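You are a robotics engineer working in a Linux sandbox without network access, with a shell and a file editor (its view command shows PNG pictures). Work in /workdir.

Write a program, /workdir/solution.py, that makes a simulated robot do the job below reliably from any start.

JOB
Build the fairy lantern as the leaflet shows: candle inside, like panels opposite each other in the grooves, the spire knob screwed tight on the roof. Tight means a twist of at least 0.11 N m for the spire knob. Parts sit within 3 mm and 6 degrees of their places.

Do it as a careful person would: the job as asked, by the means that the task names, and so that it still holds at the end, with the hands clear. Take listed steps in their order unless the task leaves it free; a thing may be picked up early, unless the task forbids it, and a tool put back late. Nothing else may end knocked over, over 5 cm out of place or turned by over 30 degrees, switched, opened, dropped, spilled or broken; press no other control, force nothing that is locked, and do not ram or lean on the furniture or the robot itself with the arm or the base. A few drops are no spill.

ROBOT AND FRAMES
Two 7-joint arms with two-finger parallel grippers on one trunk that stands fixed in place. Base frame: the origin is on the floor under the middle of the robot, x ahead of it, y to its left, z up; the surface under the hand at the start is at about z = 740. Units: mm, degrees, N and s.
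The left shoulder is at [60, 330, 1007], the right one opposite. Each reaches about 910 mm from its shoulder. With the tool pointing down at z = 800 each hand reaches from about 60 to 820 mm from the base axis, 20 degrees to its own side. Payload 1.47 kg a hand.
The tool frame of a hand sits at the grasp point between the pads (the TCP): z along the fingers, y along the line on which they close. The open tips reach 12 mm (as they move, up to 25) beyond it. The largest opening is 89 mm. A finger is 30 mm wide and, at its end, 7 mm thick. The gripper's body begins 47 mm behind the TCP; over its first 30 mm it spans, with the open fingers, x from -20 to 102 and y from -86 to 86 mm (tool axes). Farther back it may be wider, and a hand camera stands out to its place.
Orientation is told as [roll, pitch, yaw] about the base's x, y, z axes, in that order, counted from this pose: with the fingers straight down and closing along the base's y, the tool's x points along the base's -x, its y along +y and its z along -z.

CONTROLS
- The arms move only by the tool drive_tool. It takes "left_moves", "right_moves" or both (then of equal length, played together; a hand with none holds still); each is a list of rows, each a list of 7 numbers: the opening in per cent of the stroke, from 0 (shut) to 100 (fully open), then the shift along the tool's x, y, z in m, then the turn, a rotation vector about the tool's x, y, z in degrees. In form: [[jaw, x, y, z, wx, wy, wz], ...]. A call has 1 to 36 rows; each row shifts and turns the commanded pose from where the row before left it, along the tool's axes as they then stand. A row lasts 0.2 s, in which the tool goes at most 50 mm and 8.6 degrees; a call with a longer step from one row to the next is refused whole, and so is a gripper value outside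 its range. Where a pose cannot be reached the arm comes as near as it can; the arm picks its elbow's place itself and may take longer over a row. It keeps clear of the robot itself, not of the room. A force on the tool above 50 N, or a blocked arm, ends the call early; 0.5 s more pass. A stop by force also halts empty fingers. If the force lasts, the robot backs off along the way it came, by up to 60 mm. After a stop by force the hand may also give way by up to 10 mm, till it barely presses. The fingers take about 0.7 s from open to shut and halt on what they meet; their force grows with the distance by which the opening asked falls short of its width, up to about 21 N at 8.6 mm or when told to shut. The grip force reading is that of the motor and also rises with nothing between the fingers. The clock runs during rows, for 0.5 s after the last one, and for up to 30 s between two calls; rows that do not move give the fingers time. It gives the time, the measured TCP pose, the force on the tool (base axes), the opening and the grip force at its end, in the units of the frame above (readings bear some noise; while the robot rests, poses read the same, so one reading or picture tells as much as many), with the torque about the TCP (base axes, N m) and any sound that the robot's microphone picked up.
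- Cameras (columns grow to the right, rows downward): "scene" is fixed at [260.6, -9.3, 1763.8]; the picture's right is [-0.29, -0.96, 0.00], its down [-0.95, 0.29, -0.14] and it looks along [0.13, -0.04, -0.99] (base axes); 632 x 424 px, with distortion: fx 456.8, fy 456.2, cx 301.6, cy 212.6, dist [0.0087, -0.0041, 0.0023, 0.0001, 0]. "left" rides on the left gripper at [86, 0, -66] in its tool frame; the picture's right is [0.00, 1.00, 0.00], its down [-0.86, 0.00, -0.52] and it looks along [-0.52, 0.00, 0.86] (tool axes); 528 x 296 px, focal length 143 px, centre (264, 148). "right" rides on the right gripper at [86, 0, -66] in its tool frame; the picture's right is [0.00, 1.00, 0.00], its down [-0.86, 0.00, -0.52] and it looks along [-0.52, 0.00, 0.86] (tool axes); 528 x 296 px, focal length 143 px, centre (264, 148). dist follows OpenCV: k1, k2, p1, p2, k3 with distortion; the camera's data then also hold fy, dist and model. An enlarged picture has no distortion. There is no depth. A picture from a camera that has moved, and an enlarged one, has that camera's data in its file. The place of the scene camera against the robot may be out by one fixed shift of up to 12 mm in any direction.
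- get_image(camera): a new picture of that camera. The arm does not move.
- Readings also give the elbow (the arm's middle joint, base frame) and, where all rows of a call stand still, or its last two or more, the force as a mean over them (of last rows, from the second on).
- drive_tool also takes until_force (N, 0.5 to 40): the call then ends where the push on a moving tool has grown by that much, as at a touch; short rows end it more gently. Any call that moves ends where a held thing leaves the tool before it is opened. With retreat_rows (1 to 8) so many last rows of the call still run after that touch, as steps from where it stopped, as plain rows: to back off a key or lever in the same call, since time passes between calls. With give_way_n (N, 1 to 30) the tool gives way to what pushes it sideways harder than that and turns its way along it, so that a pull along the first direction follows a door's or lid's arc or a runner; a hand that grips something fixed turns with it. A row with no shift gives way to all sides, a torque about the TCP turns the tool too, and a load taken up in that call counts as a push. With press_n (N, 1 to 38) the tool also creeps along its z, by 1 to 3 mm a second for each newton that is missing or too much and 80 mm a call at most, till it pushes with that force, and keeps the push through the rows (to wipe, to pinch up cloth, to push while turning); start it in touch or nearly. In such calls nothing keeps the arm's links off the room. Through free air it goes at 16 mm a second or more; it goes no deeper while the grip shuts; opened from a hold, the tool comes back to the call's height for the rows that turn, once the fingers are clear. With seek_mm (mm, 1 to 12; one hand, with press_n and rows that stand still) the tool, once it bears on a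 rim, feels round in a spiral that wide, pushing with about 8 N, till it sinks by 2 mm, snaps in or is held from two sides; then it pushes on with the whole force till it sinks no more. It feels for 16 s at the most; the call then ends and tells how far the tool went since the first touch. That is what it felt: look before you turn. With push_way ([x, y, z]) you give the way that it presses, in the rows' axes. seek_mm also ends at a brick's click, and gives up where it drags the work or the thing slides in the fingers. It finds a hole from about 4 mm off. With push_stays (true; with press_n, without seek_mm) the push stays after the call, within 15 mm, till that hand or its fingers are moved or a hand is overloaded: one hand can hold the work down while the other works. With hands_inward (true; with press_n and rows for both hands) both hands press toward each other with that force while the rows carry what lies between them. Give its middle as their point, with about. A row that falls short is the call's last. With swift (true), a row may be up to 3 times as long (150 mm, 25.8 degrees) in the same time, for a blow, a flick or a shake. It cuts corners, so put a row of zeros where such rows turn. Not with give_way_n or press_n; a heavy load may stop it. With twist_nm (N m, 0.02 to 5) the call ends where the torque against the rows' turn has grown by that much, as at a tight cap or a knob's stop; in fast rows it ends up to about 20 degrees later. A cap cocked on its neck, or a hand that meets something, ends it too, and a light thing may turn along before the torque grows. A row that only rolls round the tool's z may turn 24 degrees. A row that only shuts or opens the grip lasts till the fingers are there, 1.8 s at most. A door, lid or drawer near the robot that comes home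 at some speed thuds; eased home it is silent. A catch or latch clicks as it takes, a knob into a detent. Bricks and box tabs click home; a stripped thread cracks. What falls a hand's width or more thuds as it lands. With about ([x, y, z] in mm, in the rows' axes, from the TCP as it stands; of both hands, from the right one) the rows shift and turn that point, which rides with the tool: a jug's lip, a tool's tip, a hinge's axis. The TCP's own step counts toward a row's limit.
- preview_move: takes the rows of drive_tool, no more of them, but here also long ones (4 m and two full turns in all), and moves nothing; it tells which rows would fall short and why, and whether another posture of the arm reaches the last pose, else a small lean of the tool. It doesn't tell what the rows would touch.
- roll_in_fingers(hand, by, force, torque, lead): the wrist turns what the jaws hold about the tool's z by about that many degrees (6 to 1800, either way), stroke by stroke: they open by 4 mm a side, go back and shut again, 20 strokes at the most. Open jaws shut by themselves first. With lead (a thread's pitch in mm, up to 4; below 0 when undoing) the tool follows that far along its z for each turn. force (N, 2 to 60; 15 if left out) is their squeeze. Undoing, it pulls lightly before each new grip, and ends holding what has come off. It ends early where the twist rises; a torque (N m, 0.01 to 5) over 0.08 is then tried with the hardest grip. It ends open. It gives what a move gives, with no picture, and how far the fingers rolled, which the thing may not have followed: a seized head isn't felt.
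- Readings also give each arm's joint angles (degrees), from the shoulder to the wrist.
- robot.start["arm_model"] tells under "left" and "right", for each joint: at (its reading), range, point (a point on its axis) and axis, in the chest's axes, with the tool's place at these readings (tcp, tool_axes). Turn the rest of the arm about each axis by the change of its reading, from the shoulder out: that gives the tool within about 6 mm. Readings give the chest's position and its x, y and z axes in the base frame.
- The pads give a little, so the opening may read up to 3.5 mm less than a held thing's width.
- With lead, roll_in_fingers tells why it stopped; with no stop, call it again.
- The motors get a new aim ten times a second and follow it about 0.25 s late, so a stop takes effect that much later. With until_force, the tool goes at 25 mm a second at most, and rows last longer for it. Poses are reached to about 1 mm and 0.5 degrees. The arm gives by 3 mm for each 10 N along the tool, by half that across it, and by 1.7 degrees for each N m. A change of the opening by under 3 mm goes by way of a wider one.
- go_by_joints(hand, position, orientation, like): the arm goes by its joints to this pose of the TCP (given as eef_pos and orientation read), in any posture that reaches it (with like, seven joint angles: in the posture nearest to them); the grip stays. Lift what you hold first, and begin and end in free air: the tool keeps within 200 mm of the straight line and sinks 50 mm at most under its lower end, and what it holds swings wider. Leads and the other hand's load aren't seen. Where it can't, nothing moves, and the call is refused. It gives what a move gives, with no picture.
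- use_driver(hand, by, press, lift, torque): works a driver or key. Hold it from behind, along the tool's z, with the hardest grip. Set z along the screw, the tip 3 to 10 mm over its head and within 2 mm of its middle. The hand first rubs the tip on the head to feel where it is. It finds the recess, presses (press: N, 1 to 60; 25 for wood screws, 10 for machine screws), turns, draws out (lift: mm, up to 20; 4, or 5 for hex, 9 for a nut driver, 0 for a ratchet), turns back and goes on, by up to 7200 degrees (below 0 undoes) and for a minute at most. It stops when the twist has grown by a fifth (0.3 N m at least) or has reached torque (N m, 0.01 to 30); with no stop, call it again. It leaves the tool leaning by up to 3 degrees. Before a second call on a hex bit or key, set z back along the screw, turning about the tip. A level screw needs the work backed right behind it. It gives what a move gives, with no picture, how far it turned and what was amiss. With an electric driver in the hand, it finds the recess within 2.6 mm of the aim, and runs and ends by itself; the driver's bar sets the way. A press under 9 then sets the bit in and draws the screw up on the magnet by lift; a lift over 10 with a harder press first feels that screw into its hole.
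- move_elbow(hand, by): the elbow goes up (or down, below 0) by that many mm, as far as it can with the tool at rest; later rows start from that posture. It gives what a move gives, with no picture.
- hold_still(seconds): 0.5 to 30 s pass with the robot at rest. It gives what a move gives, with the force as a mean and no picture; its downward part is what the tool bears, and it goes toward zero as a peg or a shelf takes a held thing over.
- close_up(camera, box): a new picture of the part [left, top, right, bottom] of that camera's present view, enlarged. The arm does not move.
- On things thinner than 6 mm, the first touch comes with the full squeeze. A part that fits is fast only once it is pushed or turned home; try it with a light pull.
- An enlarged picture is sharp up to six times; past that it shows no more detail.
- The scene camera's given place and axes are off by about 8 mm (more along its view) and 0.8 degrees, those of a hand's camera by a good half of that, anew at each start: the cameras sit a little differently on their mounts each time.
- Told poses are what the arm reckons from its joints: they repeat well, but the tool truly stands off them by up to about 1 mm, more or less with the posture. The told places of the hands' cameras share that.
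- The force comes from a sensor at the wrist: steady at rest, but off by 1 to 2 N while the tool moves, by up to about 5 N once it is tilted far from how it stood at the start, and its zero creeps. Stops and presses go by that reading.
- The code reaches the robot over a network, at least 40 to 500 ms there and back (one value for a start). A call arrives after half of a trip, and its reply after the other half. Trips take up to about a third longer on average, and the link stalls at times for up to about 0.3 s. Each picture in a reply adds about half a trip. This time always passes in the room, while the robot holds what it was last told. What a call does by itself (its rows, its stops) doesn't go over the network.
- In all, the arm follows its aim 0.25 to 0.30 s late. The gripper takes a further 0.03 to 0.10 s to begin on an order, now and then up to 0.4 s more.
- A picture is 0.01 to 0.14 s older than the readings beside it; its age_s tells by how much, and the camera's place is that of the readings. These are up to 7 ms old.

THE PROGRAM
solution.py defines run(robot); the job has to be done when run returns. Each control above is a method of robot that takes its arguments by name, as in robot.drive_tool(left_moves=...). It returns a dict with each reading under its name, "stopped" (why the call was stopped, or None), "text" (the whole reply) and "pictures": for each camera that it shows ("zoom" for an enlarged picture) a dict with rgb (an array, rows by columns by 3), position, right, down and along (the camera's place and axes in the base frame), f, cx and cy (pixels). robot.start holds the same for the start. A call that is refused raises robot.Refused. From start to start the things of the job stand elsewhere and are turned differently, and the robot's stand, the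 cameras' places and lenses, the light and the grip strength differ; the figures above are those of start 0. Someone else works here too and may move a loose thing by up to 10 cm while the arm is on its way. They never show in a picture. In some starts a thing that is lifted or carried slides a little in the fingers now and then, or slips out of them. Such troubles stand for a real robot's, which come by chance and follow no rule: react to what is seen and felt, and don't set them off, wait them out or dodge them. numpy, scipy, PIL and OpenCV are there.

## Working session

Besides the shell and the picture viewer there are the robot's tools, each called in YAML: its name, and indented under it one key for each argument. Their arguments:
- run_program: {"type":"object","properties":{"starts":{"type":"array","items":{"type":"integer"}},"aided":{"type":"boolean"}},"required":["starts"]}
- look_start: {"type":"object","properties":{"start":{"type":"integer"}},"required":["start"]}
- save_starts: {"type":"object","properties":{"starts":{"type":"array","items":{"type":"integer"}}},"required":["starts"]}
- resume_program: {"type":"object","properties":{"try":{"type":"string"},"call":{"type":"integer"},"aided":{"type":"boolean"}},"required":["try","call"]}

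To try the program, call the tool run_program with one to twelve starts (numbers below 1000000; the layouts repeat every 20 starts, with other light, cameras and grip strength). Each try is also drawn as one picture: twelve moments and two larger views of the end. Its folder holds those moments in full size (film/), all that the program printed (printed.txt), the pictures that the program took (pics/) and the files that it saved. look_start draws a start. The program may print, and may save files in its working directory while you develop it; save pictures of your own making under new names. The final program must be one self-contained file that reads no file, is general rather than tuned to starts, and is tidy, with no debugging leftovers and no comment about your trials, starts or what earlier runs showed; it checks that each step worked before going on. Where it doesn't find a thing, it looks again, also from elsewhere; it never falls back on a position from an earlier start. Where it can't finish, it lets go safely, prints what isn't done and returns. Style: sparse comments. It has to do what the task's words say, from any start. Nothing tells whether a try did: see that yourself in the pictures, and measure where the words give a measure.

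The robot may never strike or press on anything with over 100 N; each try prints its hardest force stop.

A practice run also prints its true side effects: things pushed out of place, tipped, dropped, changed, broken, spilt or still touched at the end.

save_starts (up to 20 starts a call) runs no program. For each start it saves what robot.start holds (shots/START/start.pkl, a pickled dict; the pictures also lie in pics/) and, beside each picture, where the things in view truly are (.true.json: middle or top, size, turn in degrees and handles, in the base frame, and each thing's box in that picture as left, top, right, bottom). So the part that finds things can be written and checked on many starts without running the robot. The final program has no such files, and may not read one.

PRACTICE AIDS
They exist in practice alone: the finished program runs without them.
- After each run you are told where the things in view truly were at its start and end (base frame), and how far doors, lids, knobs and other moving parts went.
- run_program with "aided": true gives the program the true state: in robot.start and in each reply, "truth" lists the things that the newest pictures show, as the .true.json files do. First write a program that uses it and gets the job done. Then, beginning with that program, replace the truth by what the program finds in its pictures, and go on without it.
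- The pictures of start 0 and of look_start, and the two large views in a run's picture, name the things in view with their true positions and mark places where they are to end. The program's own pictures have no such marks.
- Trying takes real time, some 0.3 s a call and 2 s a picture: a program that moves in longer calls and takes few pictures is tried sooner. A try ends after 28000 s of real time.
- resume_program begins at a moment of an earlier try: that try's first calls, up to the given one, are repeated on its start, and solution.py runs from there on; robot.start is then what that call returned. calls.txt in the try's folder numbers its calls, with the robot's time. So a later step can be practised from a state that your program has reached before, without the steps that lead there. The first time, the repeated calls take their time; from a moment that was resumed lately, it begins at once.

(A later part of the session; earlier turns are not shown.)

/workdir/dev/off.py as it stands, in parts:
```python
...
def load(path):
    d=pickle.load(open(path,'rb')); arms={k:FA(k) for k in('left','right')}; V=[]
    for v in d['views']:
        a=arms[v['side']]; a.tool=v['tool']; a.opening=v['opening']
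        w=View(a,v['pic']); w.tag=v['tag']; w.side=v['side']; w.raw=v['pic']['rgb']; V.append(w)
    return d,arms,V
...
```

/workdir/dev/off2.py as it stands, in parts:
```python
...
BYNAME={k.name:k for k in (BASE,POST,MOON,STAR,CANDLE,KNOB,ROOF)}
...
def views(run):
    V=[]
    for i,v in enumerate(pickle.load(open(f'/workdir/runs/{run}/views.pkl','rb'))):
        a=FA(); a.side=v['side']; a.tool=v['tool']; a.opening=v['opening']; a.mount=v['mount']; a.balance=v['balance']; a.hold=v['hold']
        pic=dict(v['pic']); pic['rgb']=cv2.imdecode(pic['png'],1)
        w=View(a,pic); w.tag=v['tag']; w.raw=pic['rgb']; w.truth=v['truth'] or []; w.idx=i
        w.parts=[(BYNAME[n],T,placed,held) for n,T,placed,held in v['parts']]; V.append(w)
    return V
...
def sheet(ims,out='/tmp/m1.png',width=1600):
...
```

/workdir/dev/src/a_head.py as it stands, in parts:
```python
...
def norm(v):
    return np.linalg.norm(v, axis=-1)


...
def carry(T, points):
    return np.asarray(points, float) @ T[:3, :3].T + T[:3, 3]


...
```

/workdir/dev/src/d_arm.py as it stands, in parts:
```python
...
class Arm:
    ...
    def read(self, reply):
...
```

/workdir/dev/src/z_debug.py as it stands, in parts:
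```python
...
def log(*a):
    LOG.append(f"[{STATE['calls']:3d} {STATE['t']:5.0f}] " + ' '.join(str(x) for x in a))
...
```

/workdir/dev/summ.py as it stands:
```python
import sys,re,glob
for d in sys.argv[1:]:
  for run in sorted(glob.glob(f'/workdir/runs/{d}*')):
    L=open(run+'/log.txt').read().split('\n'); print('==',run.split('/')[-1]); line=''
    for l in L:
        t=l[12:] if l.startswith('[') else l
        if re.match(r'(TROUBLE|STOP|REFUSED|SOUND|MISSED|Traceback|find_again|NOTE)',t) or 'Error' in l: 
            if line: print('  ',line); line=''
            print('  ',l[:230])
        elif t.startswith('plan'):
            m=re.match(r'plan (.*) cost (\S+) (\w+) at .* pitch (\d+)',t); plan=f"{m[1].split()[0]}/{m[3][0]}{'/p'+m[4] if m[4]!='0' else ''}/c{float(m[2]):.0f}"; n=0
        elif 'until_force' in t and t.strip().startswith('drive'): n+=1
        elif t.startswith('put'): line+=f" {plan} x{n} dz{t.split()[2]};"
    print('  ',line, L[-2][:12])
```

run_program:
  starts: [100,101,105,106,112,115,116,108]
  aided: true

```text
start 100: the program ran to its end; ended at 856 s after 475 calls; force stops 0; side effects: none; picture: runs/011_start100/film.png
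truly, at the start (base frame, mm): electric candle middle [289.0, -199.0, 777.0], turned -52.0 degrees; grooved post middle [330.0, 145.0, 813.0], turned -90.0 degrees; grooved post middle [400.0, 145.0, 813.0], turned -90.0 degrees; grooved post middle [470.0, 145.0, 813.0], turned -90.0 degrees; grooved post middle [540.0, 145.0, 813.0], turned -90.0 degrees; moon panel middle [327.0, 247.0, 803.0], turned -90.0 degrees; star panel middle [397.0, 247.0, 803.0], turned -90.0 degrees; moon panel middle [537.0, 247.0, 803.0], turned -90.0 degrees; star panel middle [467.0, 247.0, 803.0], turned -90.0 degrees; lantern roof middle [531.0, -205.0, 785.0], turned 75.0 degrees; spire knob middle [475.0, -333.0, 770.0], turned -38.0 degrees; lantern base middle [445.0, -15.0, 761.0], turned -90.0 degrees; lantern project board middle [435.0, -15.0, 754.0], turned -90.0 degrees; lantern leaflet middle [774.0, 67.0, 873.0], turned -82.0 degrees
truly, at the end (base frame, mm): electric candle middle [444.0, -15.0, 791.0], turned -173.0 degrees; grooved post middle [488.0, 28.0, 821.0], turned -91.0 degrees; grooved post middle [402.0, 28.0, 821.0], turned -91.0 degrees; grooved post middle [401.0, -58.0, 821.0], turned 0.0 degrees; grooved post middle [488.0, -58.0, 821.0], turned 89.0 degrees; moon panel middle [488.0, -16.0, 820.0], turned -91.0 degrees; star panel middle [446.0, 28.0, 820.0], turned -1.0 degrees; moon panel middle [402.0, -14.0, 820.0], turned -91.0 degrees; star panel middle [444.0, -58.0, 820.0], turned -1.0 degrees; lantern roof middle [445.0, -15.0, 905.0], turned 90.0 degrees; spire knob middle [445.0, -15.0, 950.0], turned 67.0 degrees; green t-shirt middle [615.0, -524.0, 775.0], its own corners (two of the hem, then the upper outer ends) [[572.0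, -524.0, 745.0], [615.0, -540.0, 745.0], [664.0, -604.0, 745.0], [604.0, -418.0, 747.0]], the middle of its top edge [665.0, -499.0, 745.0], 20% lying open; shirt basket middle [620.0, -520.0, 765.0], turned -90.0 degrees; purple t-shirt middle [625.0, 494.0, 775.0], its own corners (two of the hem, then the upper outer ends) [[668.0, 494.0, 745.0], [625.0, 510.0, 745.0], [576.0, 574.0, 745.0], [636.0, 388.0, 747.0]], the middle of its top edge [575.0, 469.0, 745.0], 20% lying open; shirt basket middle [620.0, 490.0, 765.0], turned -90.0 degrees
The lantern is built.
t 856 calls 475 cpu 47

start 101: the program ran to its end; ended at 979 s after 566 calls; force stops 0; side effects: none; picture: runs/011_start101/film.png
truly, at the start (base frame, mm): electric candle middle [387.0, -58.0, 777.0], turned 41.0 degrees; grooved post middle [430.0, 245.0, 813.0], turned -90.0 degrees; grooved post middle [500.0, 245.0, 813.0], turned -90.0 degrees; grooved post middle [570.0, 245.0, 813.0], turned -90.0 degrees; grooved post middle [640.0, 245.0, 813.0], turned -90.0 degrees; moon panel middle [427.0, 347.0, 803.0], turned -90.0 degrees; star panel middle [497.0, 347.0, 803.0], turned -90.0 degrees; moon panel middle [637.0, 347.0, 803.0], turned -90.0 degrees; star panel middle [567.0, 347.0, 803.0], turned -90.0 degrees; lantern roof middle [634.0, -69.0, 785.0], turned 89.0 degrees; spire knob middle [358.0, 110.0, 759.0], turned -144.0 degrees; lantern base middle [545.0, 85.0, 761.0], turned -90.0 degrees; lantern project board middle [535.0, 85.0, 754.0], turned -90.0 degrees
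truly, at the end (base frame, mm): electric candle middle [546.0, 84.0, 791.0], turned -48.0 degrees; grooved post middle [502.0, 128.0, 821.0], turned -1.0 degrees; grooved post middle [502.0, 42.0, 821.0], turned 90.0 degrees; grooved post middle [589.0, 42.0, 821.0], turned 87.0 degrees; grooved post middle [588.0, 128.0, 821.0], turned -87.0 degrees; moon panel middle [589.0, 85.0, 820.0], turned 90.0 degrees; star panel middle [545.0, 127.0, 820.0], turned 0.0 degrees; moon panel middle [502.0, 85.0, 820.0], turned -91.0 degrees; star panel middle [545.0, 42.0, 820.0], turned 0.0 degrees; lantern roof middle [549.0, 95.0, 915.0], turned 90.0 degrees; spire knob middle [358.0, 110.0, 759.0], turned -144.0 degrees; green t-shirt middle [715.0, -424.0, 775.0], its own corners (two of the hem, then the upper outer ends) [[672.0, -424.0, 745.0], [715.0, -440.0, 745.0], [764.0, -504.0, 745.0], [704.0, -318.0, 747.0]], the middle of its top edge [766.0, -399.0, 745.0], 20% lying open; shirt basket middle [720.0, -420.0, 765.0], turned -90.0 degrees; purple t-shirt middle [724.0, 594.0, 775.0], its own corners (two of the hem, then the upper outer ends) [[768.0, 594.0, 745.0], [725.0, 610.0, 745.0], [676.0, 674.0, 745.0], [735.0, 488.0, 747.0]], the middle of its top edge [674.0, 570.0, 745.0], 20% lying open; shirt basket middle [720.0, 590.0, 765.0], turned -90.0 degrees
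Trying again: a star panel sits 4.2 mm and 1.3 degrees off.
Trying again: a star panel sits 2.9 mm and 1.1 degrees off.
Trying again: a star panel sits 3.2 mm and 0.9 degrees off.
Trying again: a star panel sits 3.4 mm and 0.9 degrees off.
Trying again: a star panel sits 3.4 mm and 1.1 degrees off.
Trying again: a base is not where it was.
Trying again: a base is nowhere to be seen.
Trying again: a roof is not where it was.
Trying again: a roof is nowhere to be seen.
Trying again: a roof is nowhere to be seen.
Stopped, as a roof is nowhere to be seen. Not done: roof, spire knob.
t 979 calls 566 cpu 71

start 105: the program ran to its end; ended at 628 s after 378 calls; force stops 0; side effects: none; picture: runs/011_start105/film.png
truly, at the start (base frame, mm): electric candle middle [676.0, -198.0, 777.0], turned 93.0 degrees; grooved post middle [430.0, 95.0, 813.0], turned -90.0 degrees; grooved post middle [500.0, 95.0, 813.0], turned -90.0 degrees; grooved post middle [570.0, 95.0, 813.0], turned -90.0 degrees; grooved post middle [640.0, 95.0, 813.0], turned -90.0 degrees; moon panel middle [427.0, 197.0, 803.0], turned -90.0 degrees; star panel middle [497.0, 197.0, 803.0], turned -90.0 degrees; moon panel middle [637.0, 197.0, 803.0], turned -90.0 degrees; star panel middle [567.0, 197.0, 803.0], turned -90.0 degrees; lantern roof middle [407.0, -359.0, 785.0], turned 86.0 degrees; spire knob middle [414.0, -117.0, 770.0], turned 80.0 degrees; lantern base middle [545.0, -65.0, 761.0], turned -90.0 degrees; lantern project board middle [535.0, -65.0, 754.0], turned -90.0 degrees; purple t-shirt middle [725.0, 444.0, 775.0], its own corners (two of the hem, then the upper outer ends) [[768.0, 444.0, 745.0], [725.0, 460.0, 745.0], [676.0, 524.0, 745.0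], [736.0, 338.0, 747.0]], the middle of its top edge [674.0, 420.0, 745.0], 20% lying open; shirt basket middle [720.0, 440.0, 765.0], turned -90.0 degrees
truly, at the end (base frame, mm): electric candle middle [545.0, -64.0, 791.0], turned -87.0 degrees; grooved post middle [502.0, -108.0, 821.0], turned 1.0 degrees; grooved post middle [501.0, -22.0, 821.0], turned -90.0 degrees; grooved post middle [588.0, -108.0, 821.0], turned 90.0 degrees; grooved post middle [587.0, -22.0, 821.0], turned -90.0 degrees; moon panel middle [411.0, -218.0, 753.0], turned 91.0 degrees; star panel middle [496.0, 197.0, 803.0], turned -90.0 degrees; moon panel middle [587.0, -66.0, 820.0], turned 91.0 degrees; star panel middle [566.0, 197.0, 803.0], turned -90.0 degrees; lantern roof middle [407.0, -359.0, 785.0], turned 86.0 degrees; spire knob middle [414.0, -117.0, 770.0], turned 80.0 degrees; green t-shirt middle [716.0, -574.0, 775.0], its own corners (two of the hem, then the upper outer ends) [[672.0, -574.0, 745.0], [715.0, -590.0, 745.0], [764.0, -654.0, 745.0], [705.0, -468.0, 747.0]], the middle of its top edge [766.0, -549.0, 745.0], 20% lying open; shirt basket middle [720.0, -570.0, 765.0], turned -90.0 degrees
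Trying again: a moon panel sits 3.3 mm and 1.3 degrees off.
Trying again: a moon panel does not go into its place.
Trying again: a moon panel does not go into its place.
Trying again: a moon panel does not go into its place.
Trying again: a moon panel does not go into its place.
Stopped, as a moon panel does not go into its place. Not done: moon panel, star panel, roof, spire knob.
t 628 calls 378 cpu 37

start 106: the program ran to its end; ended at 144 s after 59 calls; force stops 0; side effects: none; picture: runs/011_start106/film.png
truly, at the start (base frame, mm): electric candle middle [172.0, 216.0, 758.0], turned 83.0 degrees; grooved post middle [280.0, 245.0, 813.0], turned -90.0 degrees; grooved post middle [350.0, 245.0, 813.0], turned -90.0 degrees; grooved post middle [420.0, 245.0, 813.0], turned -90.0 degrees; grooved post middle [490.0, 245.0, 813.0], turned -90.0 degrees; moon panel middle [277.0, 347.0, 803.0], turned -90.0 degrees; star panel middle [347.0, 347.0, 803.0], turned -90.0 degrees; moon panel middle [487.0, 347.0, 803.0], turned -90.0 degrees; star panel middle [417.0, 347.0, 803.0], turned -90.0 degrees; lantern roof middle [471.0, -150.0, 785.0], turned 126.0 degrees; spire knob middle [206.0, 141.0, 762.0], turned -121.0 degrees; green t-shirt middle [565.0, -424.0, 775.0], its own corners (two of the hem, then the upper outer ends) [[522.0, -424.0, 745.0], [565.0, -440.0, 745.0], [614.0, -504.0, 745.0], [554.0, -318.0, 747.0]], the middle of its top edge [615.0, -399.0, 745.0], 20% lying open; shirt basket middle [570.0, -420.0, 765.0], turned -90.0 degrees; folded teal t-shirt middle [830.0, -380.0, 771.0], turned -89.0 degrees; folded teal t-shirt middle [840.0, -376.0, 750.0], turned -91.0 degrees; lantern leaflet middle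 [700.0, 10.0, 873.0], turned -82.0 degrees
truly, at the end (base frame, mm): electric candle middle [172.0, 216.0, 758.0], turned 83.0 degrees; grooved post middle [280.0, 245.0, 813.0], turned -90.0 degrees; grooved post middle [350.0, 245.0, 813.0], turned -90.0 degrees; grooved post middle [420.0, 245.0, 813.0], turned -90.0 degrees; grooved post middle [490.0, 245.0, 813.0], turned -90.0 degrees; moon panel middle [277.0, 347.0, 803.0], turned -90.0 degrees; star panel middle [347.0, 347.0, 803.0], turned -90.0 degrees; moon panel middle [487.0, 347.0, 803.0], turned -90.0 degrees; star panel middle [417.0, 347.0, 803.0], turned -90.0 degrees; lantern roof middle [471.0, -150.0, 785.0], turned 126.0 degrees; spire knob middle [206.0, 141.0, 762.0], turned -121.0 degrees; green t-shirt middle [565.0, -424.0, 775.0], its own corners (two of the hem, then the upper outer ends) [[522.0, -424.0, 745.0], [565.0, -440.0, 745.0], [614.0, -504.0, 745.0], [554.0, -318.0, 747.0]], the middle of its top edge [615.0, -399.0, 745.0], 20% lying open; purple t-shirt middle [575.0, 594.0, 775.0], its own corners (two of the hem, then the upper outer ends) [[618.0, 594.0, 745.0], [575.0, 610.0, 745.0], [526.0, 674.0, 745.0], [586.0, 488.0, 747.0]], the middle of its top edge [525.0, 569.0, 745.0], 20% lying open; shirt basket middle [570.0, -420.0, 765.0], turned -90.0 degrees; shirt basket middle [570.0, 590.0, 765.0], turned -90.0 degrees; folded teal t-shirt middle [830.0, -380.0, 771.0], turned -89.0 degrees
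Trying again: no hand can take a candle to its place.
Trying again: no hand can take a candle to its place.
Trying again: no hand can take a candle to its place.
Trying again: no hand can take a candle to its place.
Trying again: no hand can take a candle to its place.
Stopped, as no hand can take a candle to its place. Not done: candle, post, moon panel, star panel, roof, spire knob.
t 144 calls 59 cpu 32

start 112: the program ran to its end; ended at 353 s after 224 calls; force stops 0; side effects: none; picture: runs/011_start112/film.png
truly, at the start (base frame, mm): electric candle middle [327.0, 103.0, 758.0], turned -88.0 degrees; grooved post middle [430.0, 95.0, 813.0], turned -90.0 degrees; grooved post middle [500.0, 95.0, 813.0], turned -90.0 degrees; grooved post middle [570.0, 95.0, 813.0], turned -90.0 degrees; grooved post middle [640.0, 95.0, 813.0], turned -90.0 degrees; moon panel middle [427.0, 197.0, 803.0], turned -90.0 degrees; star panel middle [497.0, 197.0, 803.0], turned -90.0 degrees; moon panel middle [637.0, 197.0, 803.0], turned -90.0 degrees; star panel middle [567.0, 197.0, 803.0], turned -90.0 degrees; lantern roof middle [580.0, -340.0, 785.0], turned 175.0 degrees; spire knob middle [652.0, -152.0, 770.0], turned -128.0 degrees; lantern project board middle [535.0, -65.0, 754.0], turned -90.0 degrees; lantern base middle [545.0, -65.0, 761.0], turned -90.0 degrees; purple t-shirt middle [725.0, 444.0, 775.0], its own corners (two of the hem, then the upper outer ends) [[768.0, 444.0, 745.0], [725.0, 460.0, 745.0], [676.0, 524.0, 745.0], [736.0, 338.0, 747.0]], the middle of its top edge [674.0, 420.0, 745.0], 20% lying open; shirt basket middle [720.0, 440.0, 765.0], turned -90.0 degrees
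truly, at the end (base frame, mm): electric candle middle [624.0, -215.0, 777.0], turned 146.0 degrees; grooved post middle [430.0, 95.0, 813.0], turned -90.0 degrees; grooved post middle [500.0, 95.0, 813.0], turned -90.0 degrees; grooved post middle [570.0, 95.0, 813.0], turned -90.0 degrees; grooved post middle [640.0, 95.0, 813.0], turned -90.0 degrees; moon panel middle [427.0, 197.0, 803.0], turned -90.0 degrees; star panel middle [497.0, 197.0, 803.0], turned -90.0 degrees; moon panel middle [637.0, 197.0, 803.0], turned -90.0 degrees; star panel middle [567.0, 197.0, 803.0], turned -90.0 degrees; lantern roof middle [580.0, -340.0, 785.0], turned 175.0 degrees; spire knob middle [652.0, -152.0, 770.0], turned -128.0 degrees; green t-shirt middle [716.0, -574.0, 775.0], its own corners (two of the hem, then the upper outer ends) [[672.0, -574.0, 745.0], [715.0, -590.0, 745.0], [764.0, -654.0, 745.0], [705.0, -468.0, 747.0]], the middle of its top edge [766.0, -549.0, 745.0], 20% lying open; shirt basket middle [720.0, -570.0, 765.0], turned -90.0 degrees
Trying again: a candle does not go into its place.
Trying again: a candle does not go into its place.
Trying again: a candle does not go into its place.
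Trying again: a candle does not go into its place.
Trying again: a candle does not go into its place.
Stopped, as a candle does not go into its place. Not done: candle, post, moon panel, star panel, roof, spire knob.
t 353 calls 224 cpu 36

start 115: the program ran to its end; ended at 635 s after 356 calls; force stops 0; side effects: none; picture: runs/011_start115/film.png
truly, at the start (base frame, mm): electric candle middle [250.0, 37.0, 771.0], turned -63.0 degrees; grooved post middle [330.0, 145.0, 813.0], turned -90.0 degrees; grooved post middle [400.0, 145.0, 813.0], turned -90.0 degrees; grooved post middle [470.0, 145.0, 813.0], turned -90.0 degrees; grooved post middle [540.0, 145.0, 813.0], turned -90.0 degrees; moon panel middle [327.0, 247.0, 803.0], turned -90.0 degrees; star panel middle [397.0, 247.0, 803.0], turned -90.0 degrees; moon panel middle [537.0, 247.0, 803.0], turned -90.0 degrees; star panel middle [467.0, 247.0, 803.0], turned -90.0 degrees; lantern roof middle [552.0, -167.0, 785.0], turned 89.0 degrees; spire knob middle [463.0, -269.0, 770.0], turned 156.0 degrees; lantern base middle [445.0, -15.0, 761.0], turned -90.0 degrees; lantern project board middle [435.0, -15.0, 754.0], turned -90.0 degrees; lantern leaflet middle [752.0, 29.0, 873.0], turned -83.0 degrees
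truly, at the end (base frame, mm): electric candle middle [446.0, -14.0, 791.0], turned -146.0 degrees; grooved post middle [401.0, -63.0, 822.0], turned 0.0 degrees; grooved post middle [488.0, 28.0, 821.0], turned -90.0 degrees; grooved post middle [488.0, -58.0, 821.0], turned 90.0 degrees; grooved post middle [402.0, 28.0, 821.0], turned -1.0 degrees; moon panel middle [326.0, 247.0, 803.0], turned -90.0 degrees; star panel middle [396.0, 247.0, 803.0], turned -90.0 degrees; moon panel middle [476.0, -168.0, 768.0], turned 90.0 degrees; star panel middle [466.0, 247.0, 803.0], turned -90.0 degrees; lantern roof middle [552.0, -167.0, 785.0], turned 89.0 degrees; spire knob middle [463.0, -269.0, 770.0], turned 156.0 degrees; green t-shirt middle [615.0, -524.0, 775.0], its own corners (two of the hem, then the upper outer ends) [[572.0, -524.0, 745.0], [615.0, -540.0, 745.0], [664.0, -604.0, 745.0], [604.0, -418.0, 747.0]], the middle of its top edge [665.0, -499.0, 745.0], 20% lying open; shirt basket middle [620.0, -520.0, 765.0], turned -90.0 degrees; purple t-shirt middle [625.0, 494.0, 775.0], its own corners (two of the hem, then the upper outer ends) [[668.0, 494.0, 745.0], [625.0, 510.0, 745.0], [576.0, 574.0, 745.0], [636.0, 388.0, 747.0]], the middle of its top edge [575.0, 469.0, 745.0], 20% lying open; shirt basket middle [620.0, 490.0, 765.0], turned -90.0 degrees
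Trying again: a moon panel does not go into its place.
Trying again: a moon panel does not go into its place.
Trying again: a moon panel does not go into its place.
Trying again: a moon panel does not go into its place.
Trying again: a moon panel does not go into its place.
Stopped, as a base is not where it was. Not done: moon panel, star panel, roof, spire knob.
t 635 calls 356 cpu 44

start 116: the program ran to its end; ended at 959 s after 426 calls; force stops 0; side effects: none; picture: runs/011_start116/film.png
truly, at the start (base frame, mm): electric candle middle [327.0, -96.0, 758.0], turned -87.0 degrees; grooved post middle [430.0, 45.0, 813.0], turned -90.0 degrees; grooved post middle [500.0, 45.0, 813.0], turned -90.0 degrees; grooved post middle [570.0, 45.0, 813.0], turned -90.0 degrees; grooved post middle [640.0, 45.0, 813.0], turned -90.0 degrees; moon panel middle [427.0, 147.0, 803.0], turned -90.0 degrees; star panel middle [497.0, 147.0, 803.0], turned -90.0 degrees; moon panel middle [637.0, 147.0, 803.0], turned -90.0 degrees; star panel middle [567.0, 147.0, 803.0], turned -90.0 degrees; lantern roof middle [621.0, -359.0, 785.0], turned -116.0 degrees; spire knob middle [356.0, -260.0, 762.0], turned -95.0 degrees; lantern project board middle [535.0, -115.0, 754.0], turned -90.0 degrees; lantern base middle [545.0, -115.0, 761.0], turned -90.0 degrees
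truly, at the end (base frame, mm): electric candle middle [545.0, -115.0, 791.0], turned 153.0 degrees; grooved post middle [588.0, -158.0, 821.0], turned 90.0 degrees; grooved post middle [588.0, -72.0, 821.0], turned -90.0 degrees; grooved post middle [502.0, -72.0, 821.0], turned -90.0 degrees; grooved post middle [502.0, -158.0, 821.0], turned 0.0 degrees; moon panel middle [587.0, -115.0, 820.0], turned -90.0 degrees; star panel middle [544.0, -73.0, 820.0], turned 0.0 degrees; moon panel middle [502.0, -115.0, 820.0], turned -90.0 degrees; star panel middle [545.0, -158.0, 820.0], turned 0.0 degrees; lantern roof middle [545.0, -116.0, 905.0], turned 90.0 degrees; spire knob middle [357.0, -260.0, 762.0], turned -95.0 degrees; green t-shirt middle [716.0, -624.0, 775.0], its own corners (two of the hem, then the upper outer ends) [[672.0, -624.0, 745.0], [715.0, -640.0, 745.0], [764.0, -704.0, 745.0], [705.0, -518.0, 747.0]], the middle of its top edge [766.0, -599.0, 745.0], 20% lying open; shirt basket middle [720.0, -620.0, 765.0], turned -90.0 degrees
Trying again: the left arm does not reach its goal.
Trying again: the left arm does not reach its goal.
Trying again: the left arm does not reach its goal.
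Trying again: the left arm does not reach its goal.
Trying again: the left arm does not reach its goal.
Stopped, as the left arm does not reach its goal. Not done: spire knob.
t 959 calls 426 cpu 76

start 108: the program ran to its end; ended at 884 s after 448 calls; force stops 0; side effects: none; picture: runs/011_start108/film.png
truly, at the start (base frame, mm): electric candle middle [558.0, 73.0, 777.0], turned 99.0 degrees; grooved post middle [330.0, 195.0, 813.0], turned -90.0 degrees; grooved post middle [400.0, 195.0, 813.0], turned -90.0 degrees; grooved post middle [470.0, 195.0, 813.0], turned -90.0 degrees; grooved post middle [540.0, 195.0, 813.0], turned -90.0 degrees; moon panel middle [327.0, 297.0, 803.0], turned -90.0 degrees; star panel middle [397.0, 297.0, 803.0], turned -90.0 degrees; moon panel middle [537.0, 297.0, 803.0], turned -90.0 degrees; star panel middle [467.0, 297.0, 803.0], turned -90.0 degrees; lantern roof middle [348.0, -236.0, 785.0], turned 152.0 degrees; spire knob middle [576.0, -51.0, 770.0], turned 95.0 degrees; lantern base middle [445.0, 35.0, 761.0], turned -90.0 degrees; lantern project board middle [435.0, 35.0, 754.0], turned -90.0 degrees; lantern leaflet middle [714.0, -61.0, 873.0], turned -88.0 degrees; purple t-shirt middle [625.0, 544.0, 775.0], its own corners (two of the hem, then the upper outer ends) [[668.0, 544.0, 745.0], [625.0, 560.0, 745.0], [576.0, 624.0, 745.0], [636.0, 438.0, 747.0]], the middle of its top edge [575.0, 519.0, 745.0], 20% lying open; shirt basket middle [620.0, 540.0, 765.0], turned -90.0 degrees
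truly, at the end (base frame, mm): electric candle middle [446.0, 34.0, 791.0], turned -171.0 degrees; grooved post middle [495.0, -8.0, 823.0], turned 90.0 degrees; grooved post middle [403.0, 78.0, 821.0], turned 0.0 degrees; grooved post middle [403.0, -8.0, 821.0], turned 4.0 degrees; grooved post middle [494.0, 78.0, 822.0], turned -90.0 degrees; moon panel middle [403.0, 36.0, 820.0], turned -91.0 degrees; star panel middle [427.0, 566.0, 742.0], turned 0.0 degrees; moon panel middle [495.0, 35.0, 820.0], turned 91.0 degrees; star panel middle [446.0, 77.0, 820.0], turned 0.0 degrees; lantern roof middle [348.0, -236.0, 785.0], turned 152.0 degrees; spire knob middle [576.0, -51.0, 770.0], turned 96.0 degrees; green t-shirt middle [615.0, -474.0, 775.0], its own corners (two of the hem, then the upper outer ends) [[572.0, -474.0, 745.0], [615.0, -490.0, 745.0], [664.0, -554.0, 745.0], [604.0, -368.0, 747.0]], the middle of its top edge [665.0, -449.0, 745.0], 20% lying open; shirt basket middle [620.0, -470.0, 765.0], turned -90.0 degrees; purple t-shirt middle [625.0, 544.0, 775.0], its own corners (two of the hem, then the upper outer ends) [[668.0, 544.0, 745.0], [625.0, 560.0, 745.0], [576.0, 624.0, 745.0], [636.0, 438.0, 747.0]], the middle of its top edge [575.0, 519.0, 745.0], 20% lying open; shirt basket middle [620.0, 540.0, 765.0], turned -90.0 degrees
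Trying again: a post does not go into its place.
Trying again: a star panel does not go into its place.
Trying again: a star panel does not go into its place.
Trying again: a star panel does not go into its place.
Trying again: a base is not where it was.
Trying again: a base is nowhere to be seen.
Stopped, as a star panel is not in its place. Not done: star panel, roof, spire knob.
t 884 calls 448 cpu 52
```

```bash
cd /workdir; python3 dev/summ.py 011 | cut -c1-330 | uniq -f3 | head -90
```

```text
== 011_start100
    candle/l/c10 x1 dz0.1; post/l/c-1 x1 dz-0.3; post/l/c-2 x4 dz-2.4; post/l/c-1 x4 dz-0.1; post/l/c-1 x2 dz-0.3; moon/l/c2 x1 dz0.1; moon/l/p30/c15 x1 dz-0.2; star/l/c2 x1 dz0.0; star/l/c3 x1 dz-0.6; roof/r/c2 x1 dz-0.9; spire/r/c18 x1 dz6.4;
   [367   628] STOP drive_tool stopped in row 2 (right hand): the torque grew by the amount asked; the commanded pose is now the measured one
   [458   833] STOP drive_tool stopped in row 10 (right hand): the torque grew by the amount asked; the commanded pose is now the measured one
    [474   852] 
    candle/l/c5 x1 dz-0.8; post/l/c-0 x1 dz0.1; post/l/c-0 x1 dz0.1; post/l/c1 x3 dz0.2; post/l/c-1 x1 dz-0.3; moon/l/c2 x1 dz-0.1; moon/l/c2 x1 dz-0.5; star/l/c2 x1 dz-0.2; star/l/c1 x1 dz-0.9;
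   [304   519] TROUBLE in inspect : a star panel sits 4.2 mm and 1.3 degrees off
    star/l/c14 x1 dz0.1;
   [334   571] TROUBLE in inspect : a star panel sits 2.9 mm and 1.1 degrees off
    star/l/c14 x1 dz-0.4;
   [363   619] TROUBLE in inspect : a star panel sits 3.2 mm and 0.9 degrees off
    star/l/c15 x1 dz0.1;
   [387   662] TROUBLE in inspect : a star panel sits 3.4 mm and 0.9 degrees off
    star/l/c14 x1 dz0.7;
   [410   705] TROUBLE in inspect : a star panel sits 3.4 mm and 1.1 degrees off
    star/l/c16 x1 dz-0.1; roof/r/c8 x3 dz5.5;
   [478   824] TROUBLE in inspect : a base is not where it was
   [503   867] TROUBLE in find_again : a base is nowhere to be seen
   [510   881] TROUBLE in examine : a roof is not where it was
   [530   914] TROUBLE in find_again : a roof is nowhere to be seen
          candle
    candle/r/c6 x1 dz-1.3; post/r/c1 x1 dz-1.0; post/l/c-3 x2 dz-0.3; post/l/c-1 x2 dz0.3; post/l/c-2 x2 dz-0.2; moon/l/c2 x1 dz-0.2;
   [228   416] TROUBLE in inspect : a moon panel sits 3.3 mm and 1.3 degrees off
   [271   483] TROUBLE in put : a moon panel does not go into its place
    [373   618] 
   [ 56   107] TROUBLE in plan : no hand can take a candle to its place
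    [ 56   107] 
== 011_start108
    candle/l/c11 x1 dz-0.9; post/l/c-1 x3 dz1.2;
   [167   306] TROUBLE in put : a post does not go into its place
    post/l/c1 x8 dz-3.3; post/l/c-1 x2 dz-0.0; post/l/c3 x1 dz0.8; moon/l/c2 x1 dz-0.1;
   [264   487] MISSED [366.  260.2 961.9] yaw 135 right tcp [ 369.7  224.9 1088.9] yaw 137 tip [0.1 0.1] w 88.7 F [0.2 0.  0. ] Mz 0.0 J [ 58  51  15  21 -12 109 106]
    moon/r/c16 x1 dz-0.0; star/l/c2 x1 dz-0.4;
   [357   673] TROUBLE in put : a star panel does not go into its place
   [411   792] TROUBLE in put : a base is not where it was
   [418   819] SOUND ['heard: thud']
   [431   842] TROUBLE in find_again : a base is nowhere to be seen
    star/l/c5 x12 dz-6.2;
   [446   877] TROUBLE in inspect : a star panel is not in its place
    [446   877] 
   [101   188] TROUBLE in put : a candle does not go into its place
    [219   341] 
    candle/r/c13 x1 dz0.1; post/l/c0 x2 dz0.9; post/l/c-1 x1 dz-0.2; post/l/c1 x3 dz-0.2; post/l/c-1 x3 dz0.1;
   [245   418] TROUBLE in put : a moon panel does not go into its place
   [349   615] TROUBLE in put : a base is not where it was
    [351   625] 
   [ 40    88] MISSED [ 544.7 -115.2  991.1] yaw 2 left tcp [ 541.7  -84.2 1089.7] yaw 10 tip [-0.1 -0.2] w 88.8 F [ 0.  -0.2 -0.1] Mz 0.0 J [  33   50   32   24  -26  108 -123]
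    candle/l/p70/c45 x1 dz1.1; post/r/c0 x1 dz0.1; post/r/c-1 x1 dz1.0; post/r/c1 x1 dz0.8;
   [186   411] MISSED [ 502.1 -157.9  881.3] yaw -180 right tcp [637.9  45.1 973.2] yaw 91 tip [ 0.  -0.2] w 18.4 F [0.3 0.  0.2] Mz -0.01 J [ 39  62 -32  22  28  98 117]
    post/r/c-1 x3 dz0.3; moon/l/p15/c7 x1 dz0.2; moon/l/c2 x1 dz-0.0;
   [268   584] MISSED [576.4  96.3 958.5] yaw 105 right tcp [ 571.9   45.2 1090.1] yaw 111 tip [ 0.3 -0.1] w 88.8 F [ 0.2 -0.2  0.2] Mz 0.0 J [ 36  53   0  16   0 111 106]
    star/r/c3 x1 dz0.3; star/l/c2 x1 dz0.2; roof/r/c2 x1 dz0.7;
   [362   787] MISSED [ 395.4 -225.2  928.1] yaw -135 left tcp [ 397.1 -205.9 1094. ] yaw -136 tip [-0.4  0.1] w 88.8 F [0.  0.  0.3] Mz 0.0 J [ 51  52  37  20 -30 111 108]
   [372   813] MISSED [ 313.  -265.9  825.8] yaw -172 left tcp [ 313.  -265.8  957.7] yaw -172 tip [  4.7 -33.9] w 46.8 F [ 0.1 -0.4 -0.1] Mz 0.04 J [ 80  33  -3  79 -35  69  98]
   [373   814] MISSED [ 313.  -265.9  825.8] yaw -172 left tcp [ 312.9 -266.   958.2] yaw -172 tip [  4.6 -33.9] w 47.2 F [ 0.2 -0.2 -0.1] Mz 0.02 J [ 80  33  -3  79 -35  69  98]
   [373   814] TROUBLE in cross : the left arm does not reach its goal
   [382   840] MISSED [ 313.1 -265.4  825.9] yaw -173 left tcp [ 313.  -265.9  958.9] yaw -173 tip [  4.2 -33.7] w 47.2 F [-0.1  0.1  0.4] Mz -0.01 J [ 80  33  -3  79 -35  69  98]
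   [383   841] MISSED [ 313.1 -265.4  825.9] yaw -173 left tcp [ 312.8 -265.6  957. ] yaw -173 tip [  4.3 -33.7] w 47.2 F [ 0.1 -0.1 -0.1] Mz 0.01 J [ 80  33  -3  79 -35  68  98]
   [383   841] TROUBLE in cross : the left arm does not reach its goal
   [392   868] MISSED [ 313.  -266.   826.1] yaw -172 left tcp [ 313.3 -266.2  958.7] yaw -172 tip [  4.8 -33.8] w 46.8 F [-0.1 -0.3 -0.2] Mz 0.03 J [ 78  34   0  78 -36  70  99]
   [393   869] MISSED [ 313.  -266.   826.1] yaw -172 left tcp [ 313.2 -266.4  959.3] yaw -172 tip [  4.8 -33.8] w 46.8 F [-0.1 -0.3  0.1] Mz 0.02 J [ 78  33   0  78 -36  70  99]
   [393   869] TROUBLE in cross : the left arm does not reach its goal
   [402   895] MISSED [ 313.  -266.4  825.8] yaw -172 left tcp [ 313.1 -266.2  959.8] yaw -172 tip [  4.7 -33.9] w 47.6 F [ 0.3 -0.3 -0.2] Mz 0.03 J [ 80  33  -3  78 -35  70  98]
   [403   897] MISSED [ 313.  -266.4  825.8] yaw -172 left tcp [ 313.1 -266.1  958.9] yaw -172 tip [  4.7 -33.8] w 47.6 F [ 0.1 -0.3  0.3] Mz 0.03 J [ 80  33  -3  78 -35  70  98]
   [403   897] TROUBLE in cross : the left arm does not reach its goal
   [412   923] MISSED [ 313.2 -266.1  825.9] yaw -172 left tcp [ 313.1 -266.1  958. ] yaw -172 tip [  4.8 -34. ] w 47.2 F [ 0.2 -0.1  0.1] Mz 0.02 J [ 78  33   0  78 -36  70  99]
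   [413   924] MISSED [ 313.2 -266.1  825.9] yaw -172 left tcp [ 313.1 -266.1  958.1] yaw -172 tip [  4.7 -34. ] w 47.2 F [ 0.3 -0.2  0.2] Mz 0.02 J [ 78  33   0  78 -36  70  99]
   [413   924] TROUBLE in cross : the left arm does not reach its goal
   [422   951] MISSED [ 313.1 -265.7  826. ] yaw -172 left tcp [ 313.4 -265.9  957.9] yaw -172 tip [  4.5 -33.8] w 46.8 F [ 0.  -0.4  0.2] Mz 0.03 J [ 80  33  -2  79 -35  69  98]
   [423   952] MISSED [ 313.1 -265.7  826. ] yaw -172 left tcp [ 313.4 -265.9  958.3] yaw -172 tip [  4.4 -33.8] w 46.8 F [ 0.2 -0.4  0.2] Mz 0.04 J [ 80  33  -2  79 -35  69  98]
   [423   952] TROUBLE in cross : the left arm does not reach its goal
    [423   952] 
```

```bash
cd /workdir; cat > dev/lg.sh <<'EOF'
# usage: lg.sh run from to
awk -v a=$2 -v b=$3 '{n=substr($0,2,3)+0} /^\[/ && n>=a && n<=b' /workdir/runs/$1/log.txt | sed -e 's/  */ /g; s/\[ /[/g; s/ \]/]/g; s/ J \[.*//; s/ Mz [-0-9.]*//; s/views //; s/est-true/e/; s/{.until_force.: /{/; s/seen [0-9]* //; s/ panel//; s/\. / /g; s/\.\]/]/g' | cut -c1-${4:-170}
EOF
sh dev/lg.sh 011_start108 108 200 | grep -v "fit base \[.*,"| grep -v "fit post \[.*," | head -64
```

```text
[108 219] settle err [0.6 1 -0.7] cmd [-0 -0.2 1] 
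[109 220] drive 4 {6} STOPPED left tcp [487.3 76.1 868.8] yaw 89 tip [0.3 -0] w 18.0 F [0.8 0.3 0.1]
[110 221] drive 3 {6} STOPPED left tcp [487.4 76 868.7] yaw 89 tip [0.2 0.1] w 18.0 F [-0.3 0.5 0.4]
[112 223] fit post [28] sc 0.64 [70] moved [0 0 0 -0 0 0] [487.3 76.1 842] lean 0.1 yaw -0.6 | e [0.3 -0.9 -0] tilt 1 yaw -90.0
[112 223] fit post [28] sc 0.66 [73] moved [-0.1 0 1 -0 -0.2 0] [487.3 76.3 840.9] lean 0.2 yaw -0.6 | e [0.3 -0.7 -1.1] tilt 1 yaw -90.0
[112 223] fit base [28] sc 0.87 [88] moved [0.4 -0.2 -0.1 0 0 -0] [444.9 34.3 760.4] lean 0.0 yaw -0.3 | e [-0.1 -0.7 -0.6] tilt 0 yaw -90.0
[117 230] settle err [-0.1 -0.7 -0] cmd [0.2 0.3 0.1] 
[118 232] drive 4 {6} STOPPED left tcp [488.6 76.7 860.3] yaw 89 tip [0.2 0.1] w 18.0 F [0.4 -0.1 0.3]
[118 232] put dz 1.2 left tcp [488.6 76.7 860.3] yaw 89 tip [0.2 0.1] w 18.0 F [0.4 -0.1 0.3]
[125 241] inspect ok 
[125 241] plan post cost 0.7 left at [400.2 195 812.3] pitch 0 -> [-42.5 42.5 10] 
[130 250] plan post cost 0.8 left at [400.3 194.9 812.2] pitch 0 -> [-42.5 42.5 10] 
[138 265] settle err [0.9 -0.1 0.2] cmd [-0.7 -0.5 0.8] 
[140 268] pick left tcp [399 195.2 880.6] yaw 89 tip [0.3 -0.2] w 18.4 F [0.2 0.5 -0.4]
[142 273] fit post [34] sc 0.52 [57] moved [0 0 0 -0 0 0] [401.7 77.2 841.1] lean 0.3 yaw 89.6 | e [-1.3 -0.8 2.1] tilt 0 yaw -1.0
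[142 273] fit post [34] sc 0.69 [75] moved [0.4 0 4.5 -0 -0.7 0] [401.7 77.2 836.7] lean 0.8 yaw 89.6 | e [-1.3 -0.8 -2.3] tilt 0 yaw -1.0
[142 273] fit base [34] sc 0.85 [86] moved [0.1 0.1 0.1 -0 0 -0.1] [445 34.3 760.6] lean 0.0 yaw -0.3 | e [-0 -0.7 -0.4] tilt 0 yaw -90.0
[147 280] settle err [-1 0.1 0.3] cmd [0.8 -0.8 0.9] 
[148 281] drive 4 {6} STOPPED left tcp [403.2 76.6 870.4] yaw 180 tip [0.1 -0.4] w 18.0 F [0.5 0.5 0.5]
[149 283] drive 3 {6} STOPPED left tcp [403.2 76.5 870] yaw 180 tip [0.1 -0.3] w 18.0 F [0.5 0.5 -0.3]
[151 284] fit post [35] sc 0.69 [76] moved [-0 0 0 0 -0.1 0] [402.8 76.5 842.8] lean 0.2 yaw 89.6 | e [-0.2 -0.5 -3.2] tilt 0 yaw -1.0
[151 284] fit post [35] sc 0.71 [78] moved [-0.3 0 0.4 0 -0.5 0] [402.2 76.5 842.5] lean 0.7 yaw 89.6 | e [-0.8 -0.5 -3.5] tilt 0 yaw -1.0
[151 284] fit base [35] sc 0.85 [86] moved [0.2 0.1 -0 -0 0 -0] [445.2 34.4 760.5] lean 0.0 yaw -0.3 | e [0.2 -0.6 -0.5] tilt 0 yaw -90.0
[155 290] settle err [0.3 -0.2 0.1] cmd [1 -0.4 0.2] 
[156 292] drive 4 {6} STOPPED left tcp [402.5 76.8 868.9] yaw 180 tip [0.1 -0.3] w 18.0 F [-0.5 0.5 0.1]
[157 293] drive 3 {6} STOPPED left tcp [402.8 76.3 868.9] yaw 180 tip [0.3 -0.8] w 18.0 F [0.2 0.4 -0.1]
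[159 295] fit post [36] sc 0.57 [62] moved [0 0 0 0 -0 0] [403.1 77.1 842.4] lean 0.4 yaw 89.6 | e [0.1 -0.9 -3.6] tilt 2 yaw 0.0
[159 295] fit post [36] sc 0.67 [74] moved [-0.1 0 0.5 -0 -2 0] [401.8 77.2 841.9] lean 1.8 yaw 89.6 | e [-1.2 -0.8 -4.1] tilt 2 yaw 0.0
[159 295] fit base [36] sc 0.84 [86] moved [-0.2 -0 -0 -0 0 -0] [445 34.4 760.5] lean 0.0 yaw -0.3 | e [-0 -0.6 -0.5] tilt 0 yaw -90.0
[164 301] settle err [-0.1 0.6 -0.3] cmd [1.2 -0.7 -0.3] 
[165 303] drive 4 {6} STOPPED left tcp [403.2 77.1 869.9] yaw 180 tip [-0.1 -2.1] w 18.0 F [0.1 0.4 0.5]
[166 304] drive 3 {6} STOPPED left tcp [403.1 77 869.6] yaw 180 tip [-0.1 -2.1] w 18.0 F [-0.1 0.2 0.3]
[167 306] TROUBLE in put : a post does not go into its place
[169 309] fit post [37] sc 0.62 [68] moved [-0 0 0 0 -0.1 0] [402 77.9 842.7] lean 0.3 yaw 89.6 | e [-1 -0.1 -3.3] tilt 0 yaw 0.0
[169 309] fit post [37] sc 0.69 [76] moved [0.1 0 -2.5 0 -0.2 0] [401.9 77.9 845.3] lean 0.2 yaw 89.6 | e [-1.1 -0.1 -0.7] tilt 0 yaw 0.0
[169 309] fit base [37] sc 0.85 [86] moved [0.1 0 0.1 -0 0 0.1] [445.1 34.4 760.6] lean 0.0 yaw -0.3 | e [0.1 -0.6 -0.4] tilt 0 yaw -90.0
[174 316] settle err [0.5 0.9 -0.7] cmd [-0.7 -0.8 -0.1] 
[175 318] drive 4 {6} STOPPED left tcp [401.2 76.9 867.9] yaw 180 tip [-0 -2.9] w 18.0 F [0.2 0.7 0.1]
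[176 319] drive 2 {6} left tcp [401.8 77.3 860] yaw 180 tip [-0 -2.9] w 18.0 F [-0.3 0.9 1.9]
[176 319] put dz -3.3 left tcp [401.8 77.3 860] yaw 180 tip [-0 -2.9] w 18.0 F [-0.3 0.9 1.9]
[183 329] inspect ok 
[183 329] plan post cost -0.8 left at [470.3 194.8 812.5] pitch 0 -> [-42.5 -42.5 10] 
[187 336] plan post cost -1.0 left at [470.2 194.6 812.5] pitch 0 -> [-42.5 -42.5 10] 
[195 351] settle err [0.4 0 0.2] cmd [0.1 0.2 1.3] 
[197 354] pick left tcp [469.7 195.2 880.7] yaw 90 tip [-0.3 -0.1] w 18.4 F [-0.3 0.3 -0.1]
[199 359] fit post [43] sc 0.63 [69] moved [-0 0 -0 -0 -0 0] [402.4 -8 841.4] lean 0.3 yaw 89.8 | e [-0.6 0 -0.6] tilt 0 yaw 0.0
[199 359] fit post [43] sc 0.63 [69] moved [-0.2 0 -0.1 -0 0 0] [402.2 -8 841.4] lean 0.3 yaw 89.8 | e [-0.8 0 -0.6] tilt 0 yaw 0.0
[199 359] fit base [43] sc 0.84 [85] moved [0.4 -0.3 0.1 0 0 0.1] [445.5 33.9 760.6] lean 0.0 yaw -0.3 | e [0.5 -1.1 -0.4] tilt 0 yaw -90.0
```

```bash
cd /workdir; cat > dev/slips.py <<'EOF'
exec(open('/workdir/dev/off2.py').read())
import os
for run in sorted(glob.glob(f'/workdir/runs/{sys.argv[1]}*')):
    D=pickle.load(open(run+'/views.pkl','rb')); out=[]; bias={}
    for i,v in enumerate(D):
        T=[t for t in v['truth'] or [] if 'centre' in t]
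        if v['tag']=='put' and D[i-1]['tag']=='pick':
            n,P=[(n,P) for n,P,p,h in v['parts'] if h][0]; k=BYNAME[n]; c=carry(P,k.middle)
            ts=[t for t in T if n.split()[0] in t['name']]
            t=min(ts,key=lambda t:norm(c-t['centre']))
            d=(np.array(t['centre'])-c)@v['tool'][:3,:3]
            out.append(f"{i}{n[:4]}({d[0]:.0f},{d[1]:.0f},{d[2]:.0f})t{t['tilt']}")
    print(os.path.basename(run)[-3:],*out)
EOF
python3 dev/slips.py 011 | sed 's/-0/0/g'; cat > /tmp/t.py <<'EOF'
exec(open('/workdir/dev/off2.py').read())
V=views('011_start108')
ims=[]
for i in (28,34,36):
    v=V[i]; O=[(k,T) for k,T,p,h in v.parts if not h]
    ims.append(cv2.resize(v.raw[:,170:400],None,fx=2.2,fy=2.2,interpolation=cv2.INTER_CUBIC)); print(v.f)
print([t for t in V[34].truth if 'post' in t['name']][:1])
sheet(ims)
EOF
python3 /tmp/t.py
```

```text
100 21cand(0,0,0)t1 27post(0,1,0)t1 33post(0,-1,0)t0 40post(1,0,0)t0 47post(0,-1,-1)t0 53moon(0,0,0)t0 59moon(0,0,0)t0 65star(1,0,0)t0 71star(0,0,0)t0 77roof(-1,0,-1)t0 83spir(0,0,0)t0
101 21cand(1,0,-3)t0 27post(1,0,-1)t0 33post(0,1,-1)t1 39post(-1,0,-1)t0 46post(-2,-1,-2)t0 52moon(0,0,-1)t0 58moon(-1,0,-2)t0 64star(0,0,-2)t0 70star(-1,1,-2)t0 76star(0,1,0)t0 82star(0,0,-1)t0 88star(-2,1,-2)t0 94star(-2,0,-1)t0 100star(-2,0,-1)t0 106roof(0,-1,0)t0
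105 21cand(1,0,-2)t0 27post(0,1,-1)t0 33post(0,-1,0)t0 39post(1,-2,0)t0 45post(1,0,1)t1 51moon(0,1,1)t0 57moon(0,1,1)t0
106
108 21cand(0,-1,-2)t0 27post(0,-1,0)t0 34post(1,-1,2)t0 43post(1,0,-1)t0 49post(0,0,-1)t0 55moon(0,0,0)t0 61moon(1,0,0)t0 67star(0,-1,0)t0 73star(0,0,4)t0
112 21cand(1,0,0)t0
115 21cand(-1,0,2)t1 27post(0,0,-1)t0 33post(-1,0,-2)t0 39post(0,0,-1)t0 46post(1,0,-1)t0 53moon(0,1,3)t1
116 21cand(0,0,0)t1 27post(0,0,3)t0 33post(0,0,0)t0 39post(-1,0,0)t0 45post(0,0,0)t0 52moon(0,-1,-1)t0 58moon(-1,0,-1)t0 64star(0,0,0)t0 70star(0,0,-1)t0 76roof(0,-1,0)t0
165.9
162.7
173.5
[{'name': 'grooved post', 'centre': [330.0, 195.0, 813.0], 'size': [18.0, 18.0, 120.0], 'yaw': -90.0, 'tilt': 0, 'foot_top_z': [753.0, 873.0]}]
```

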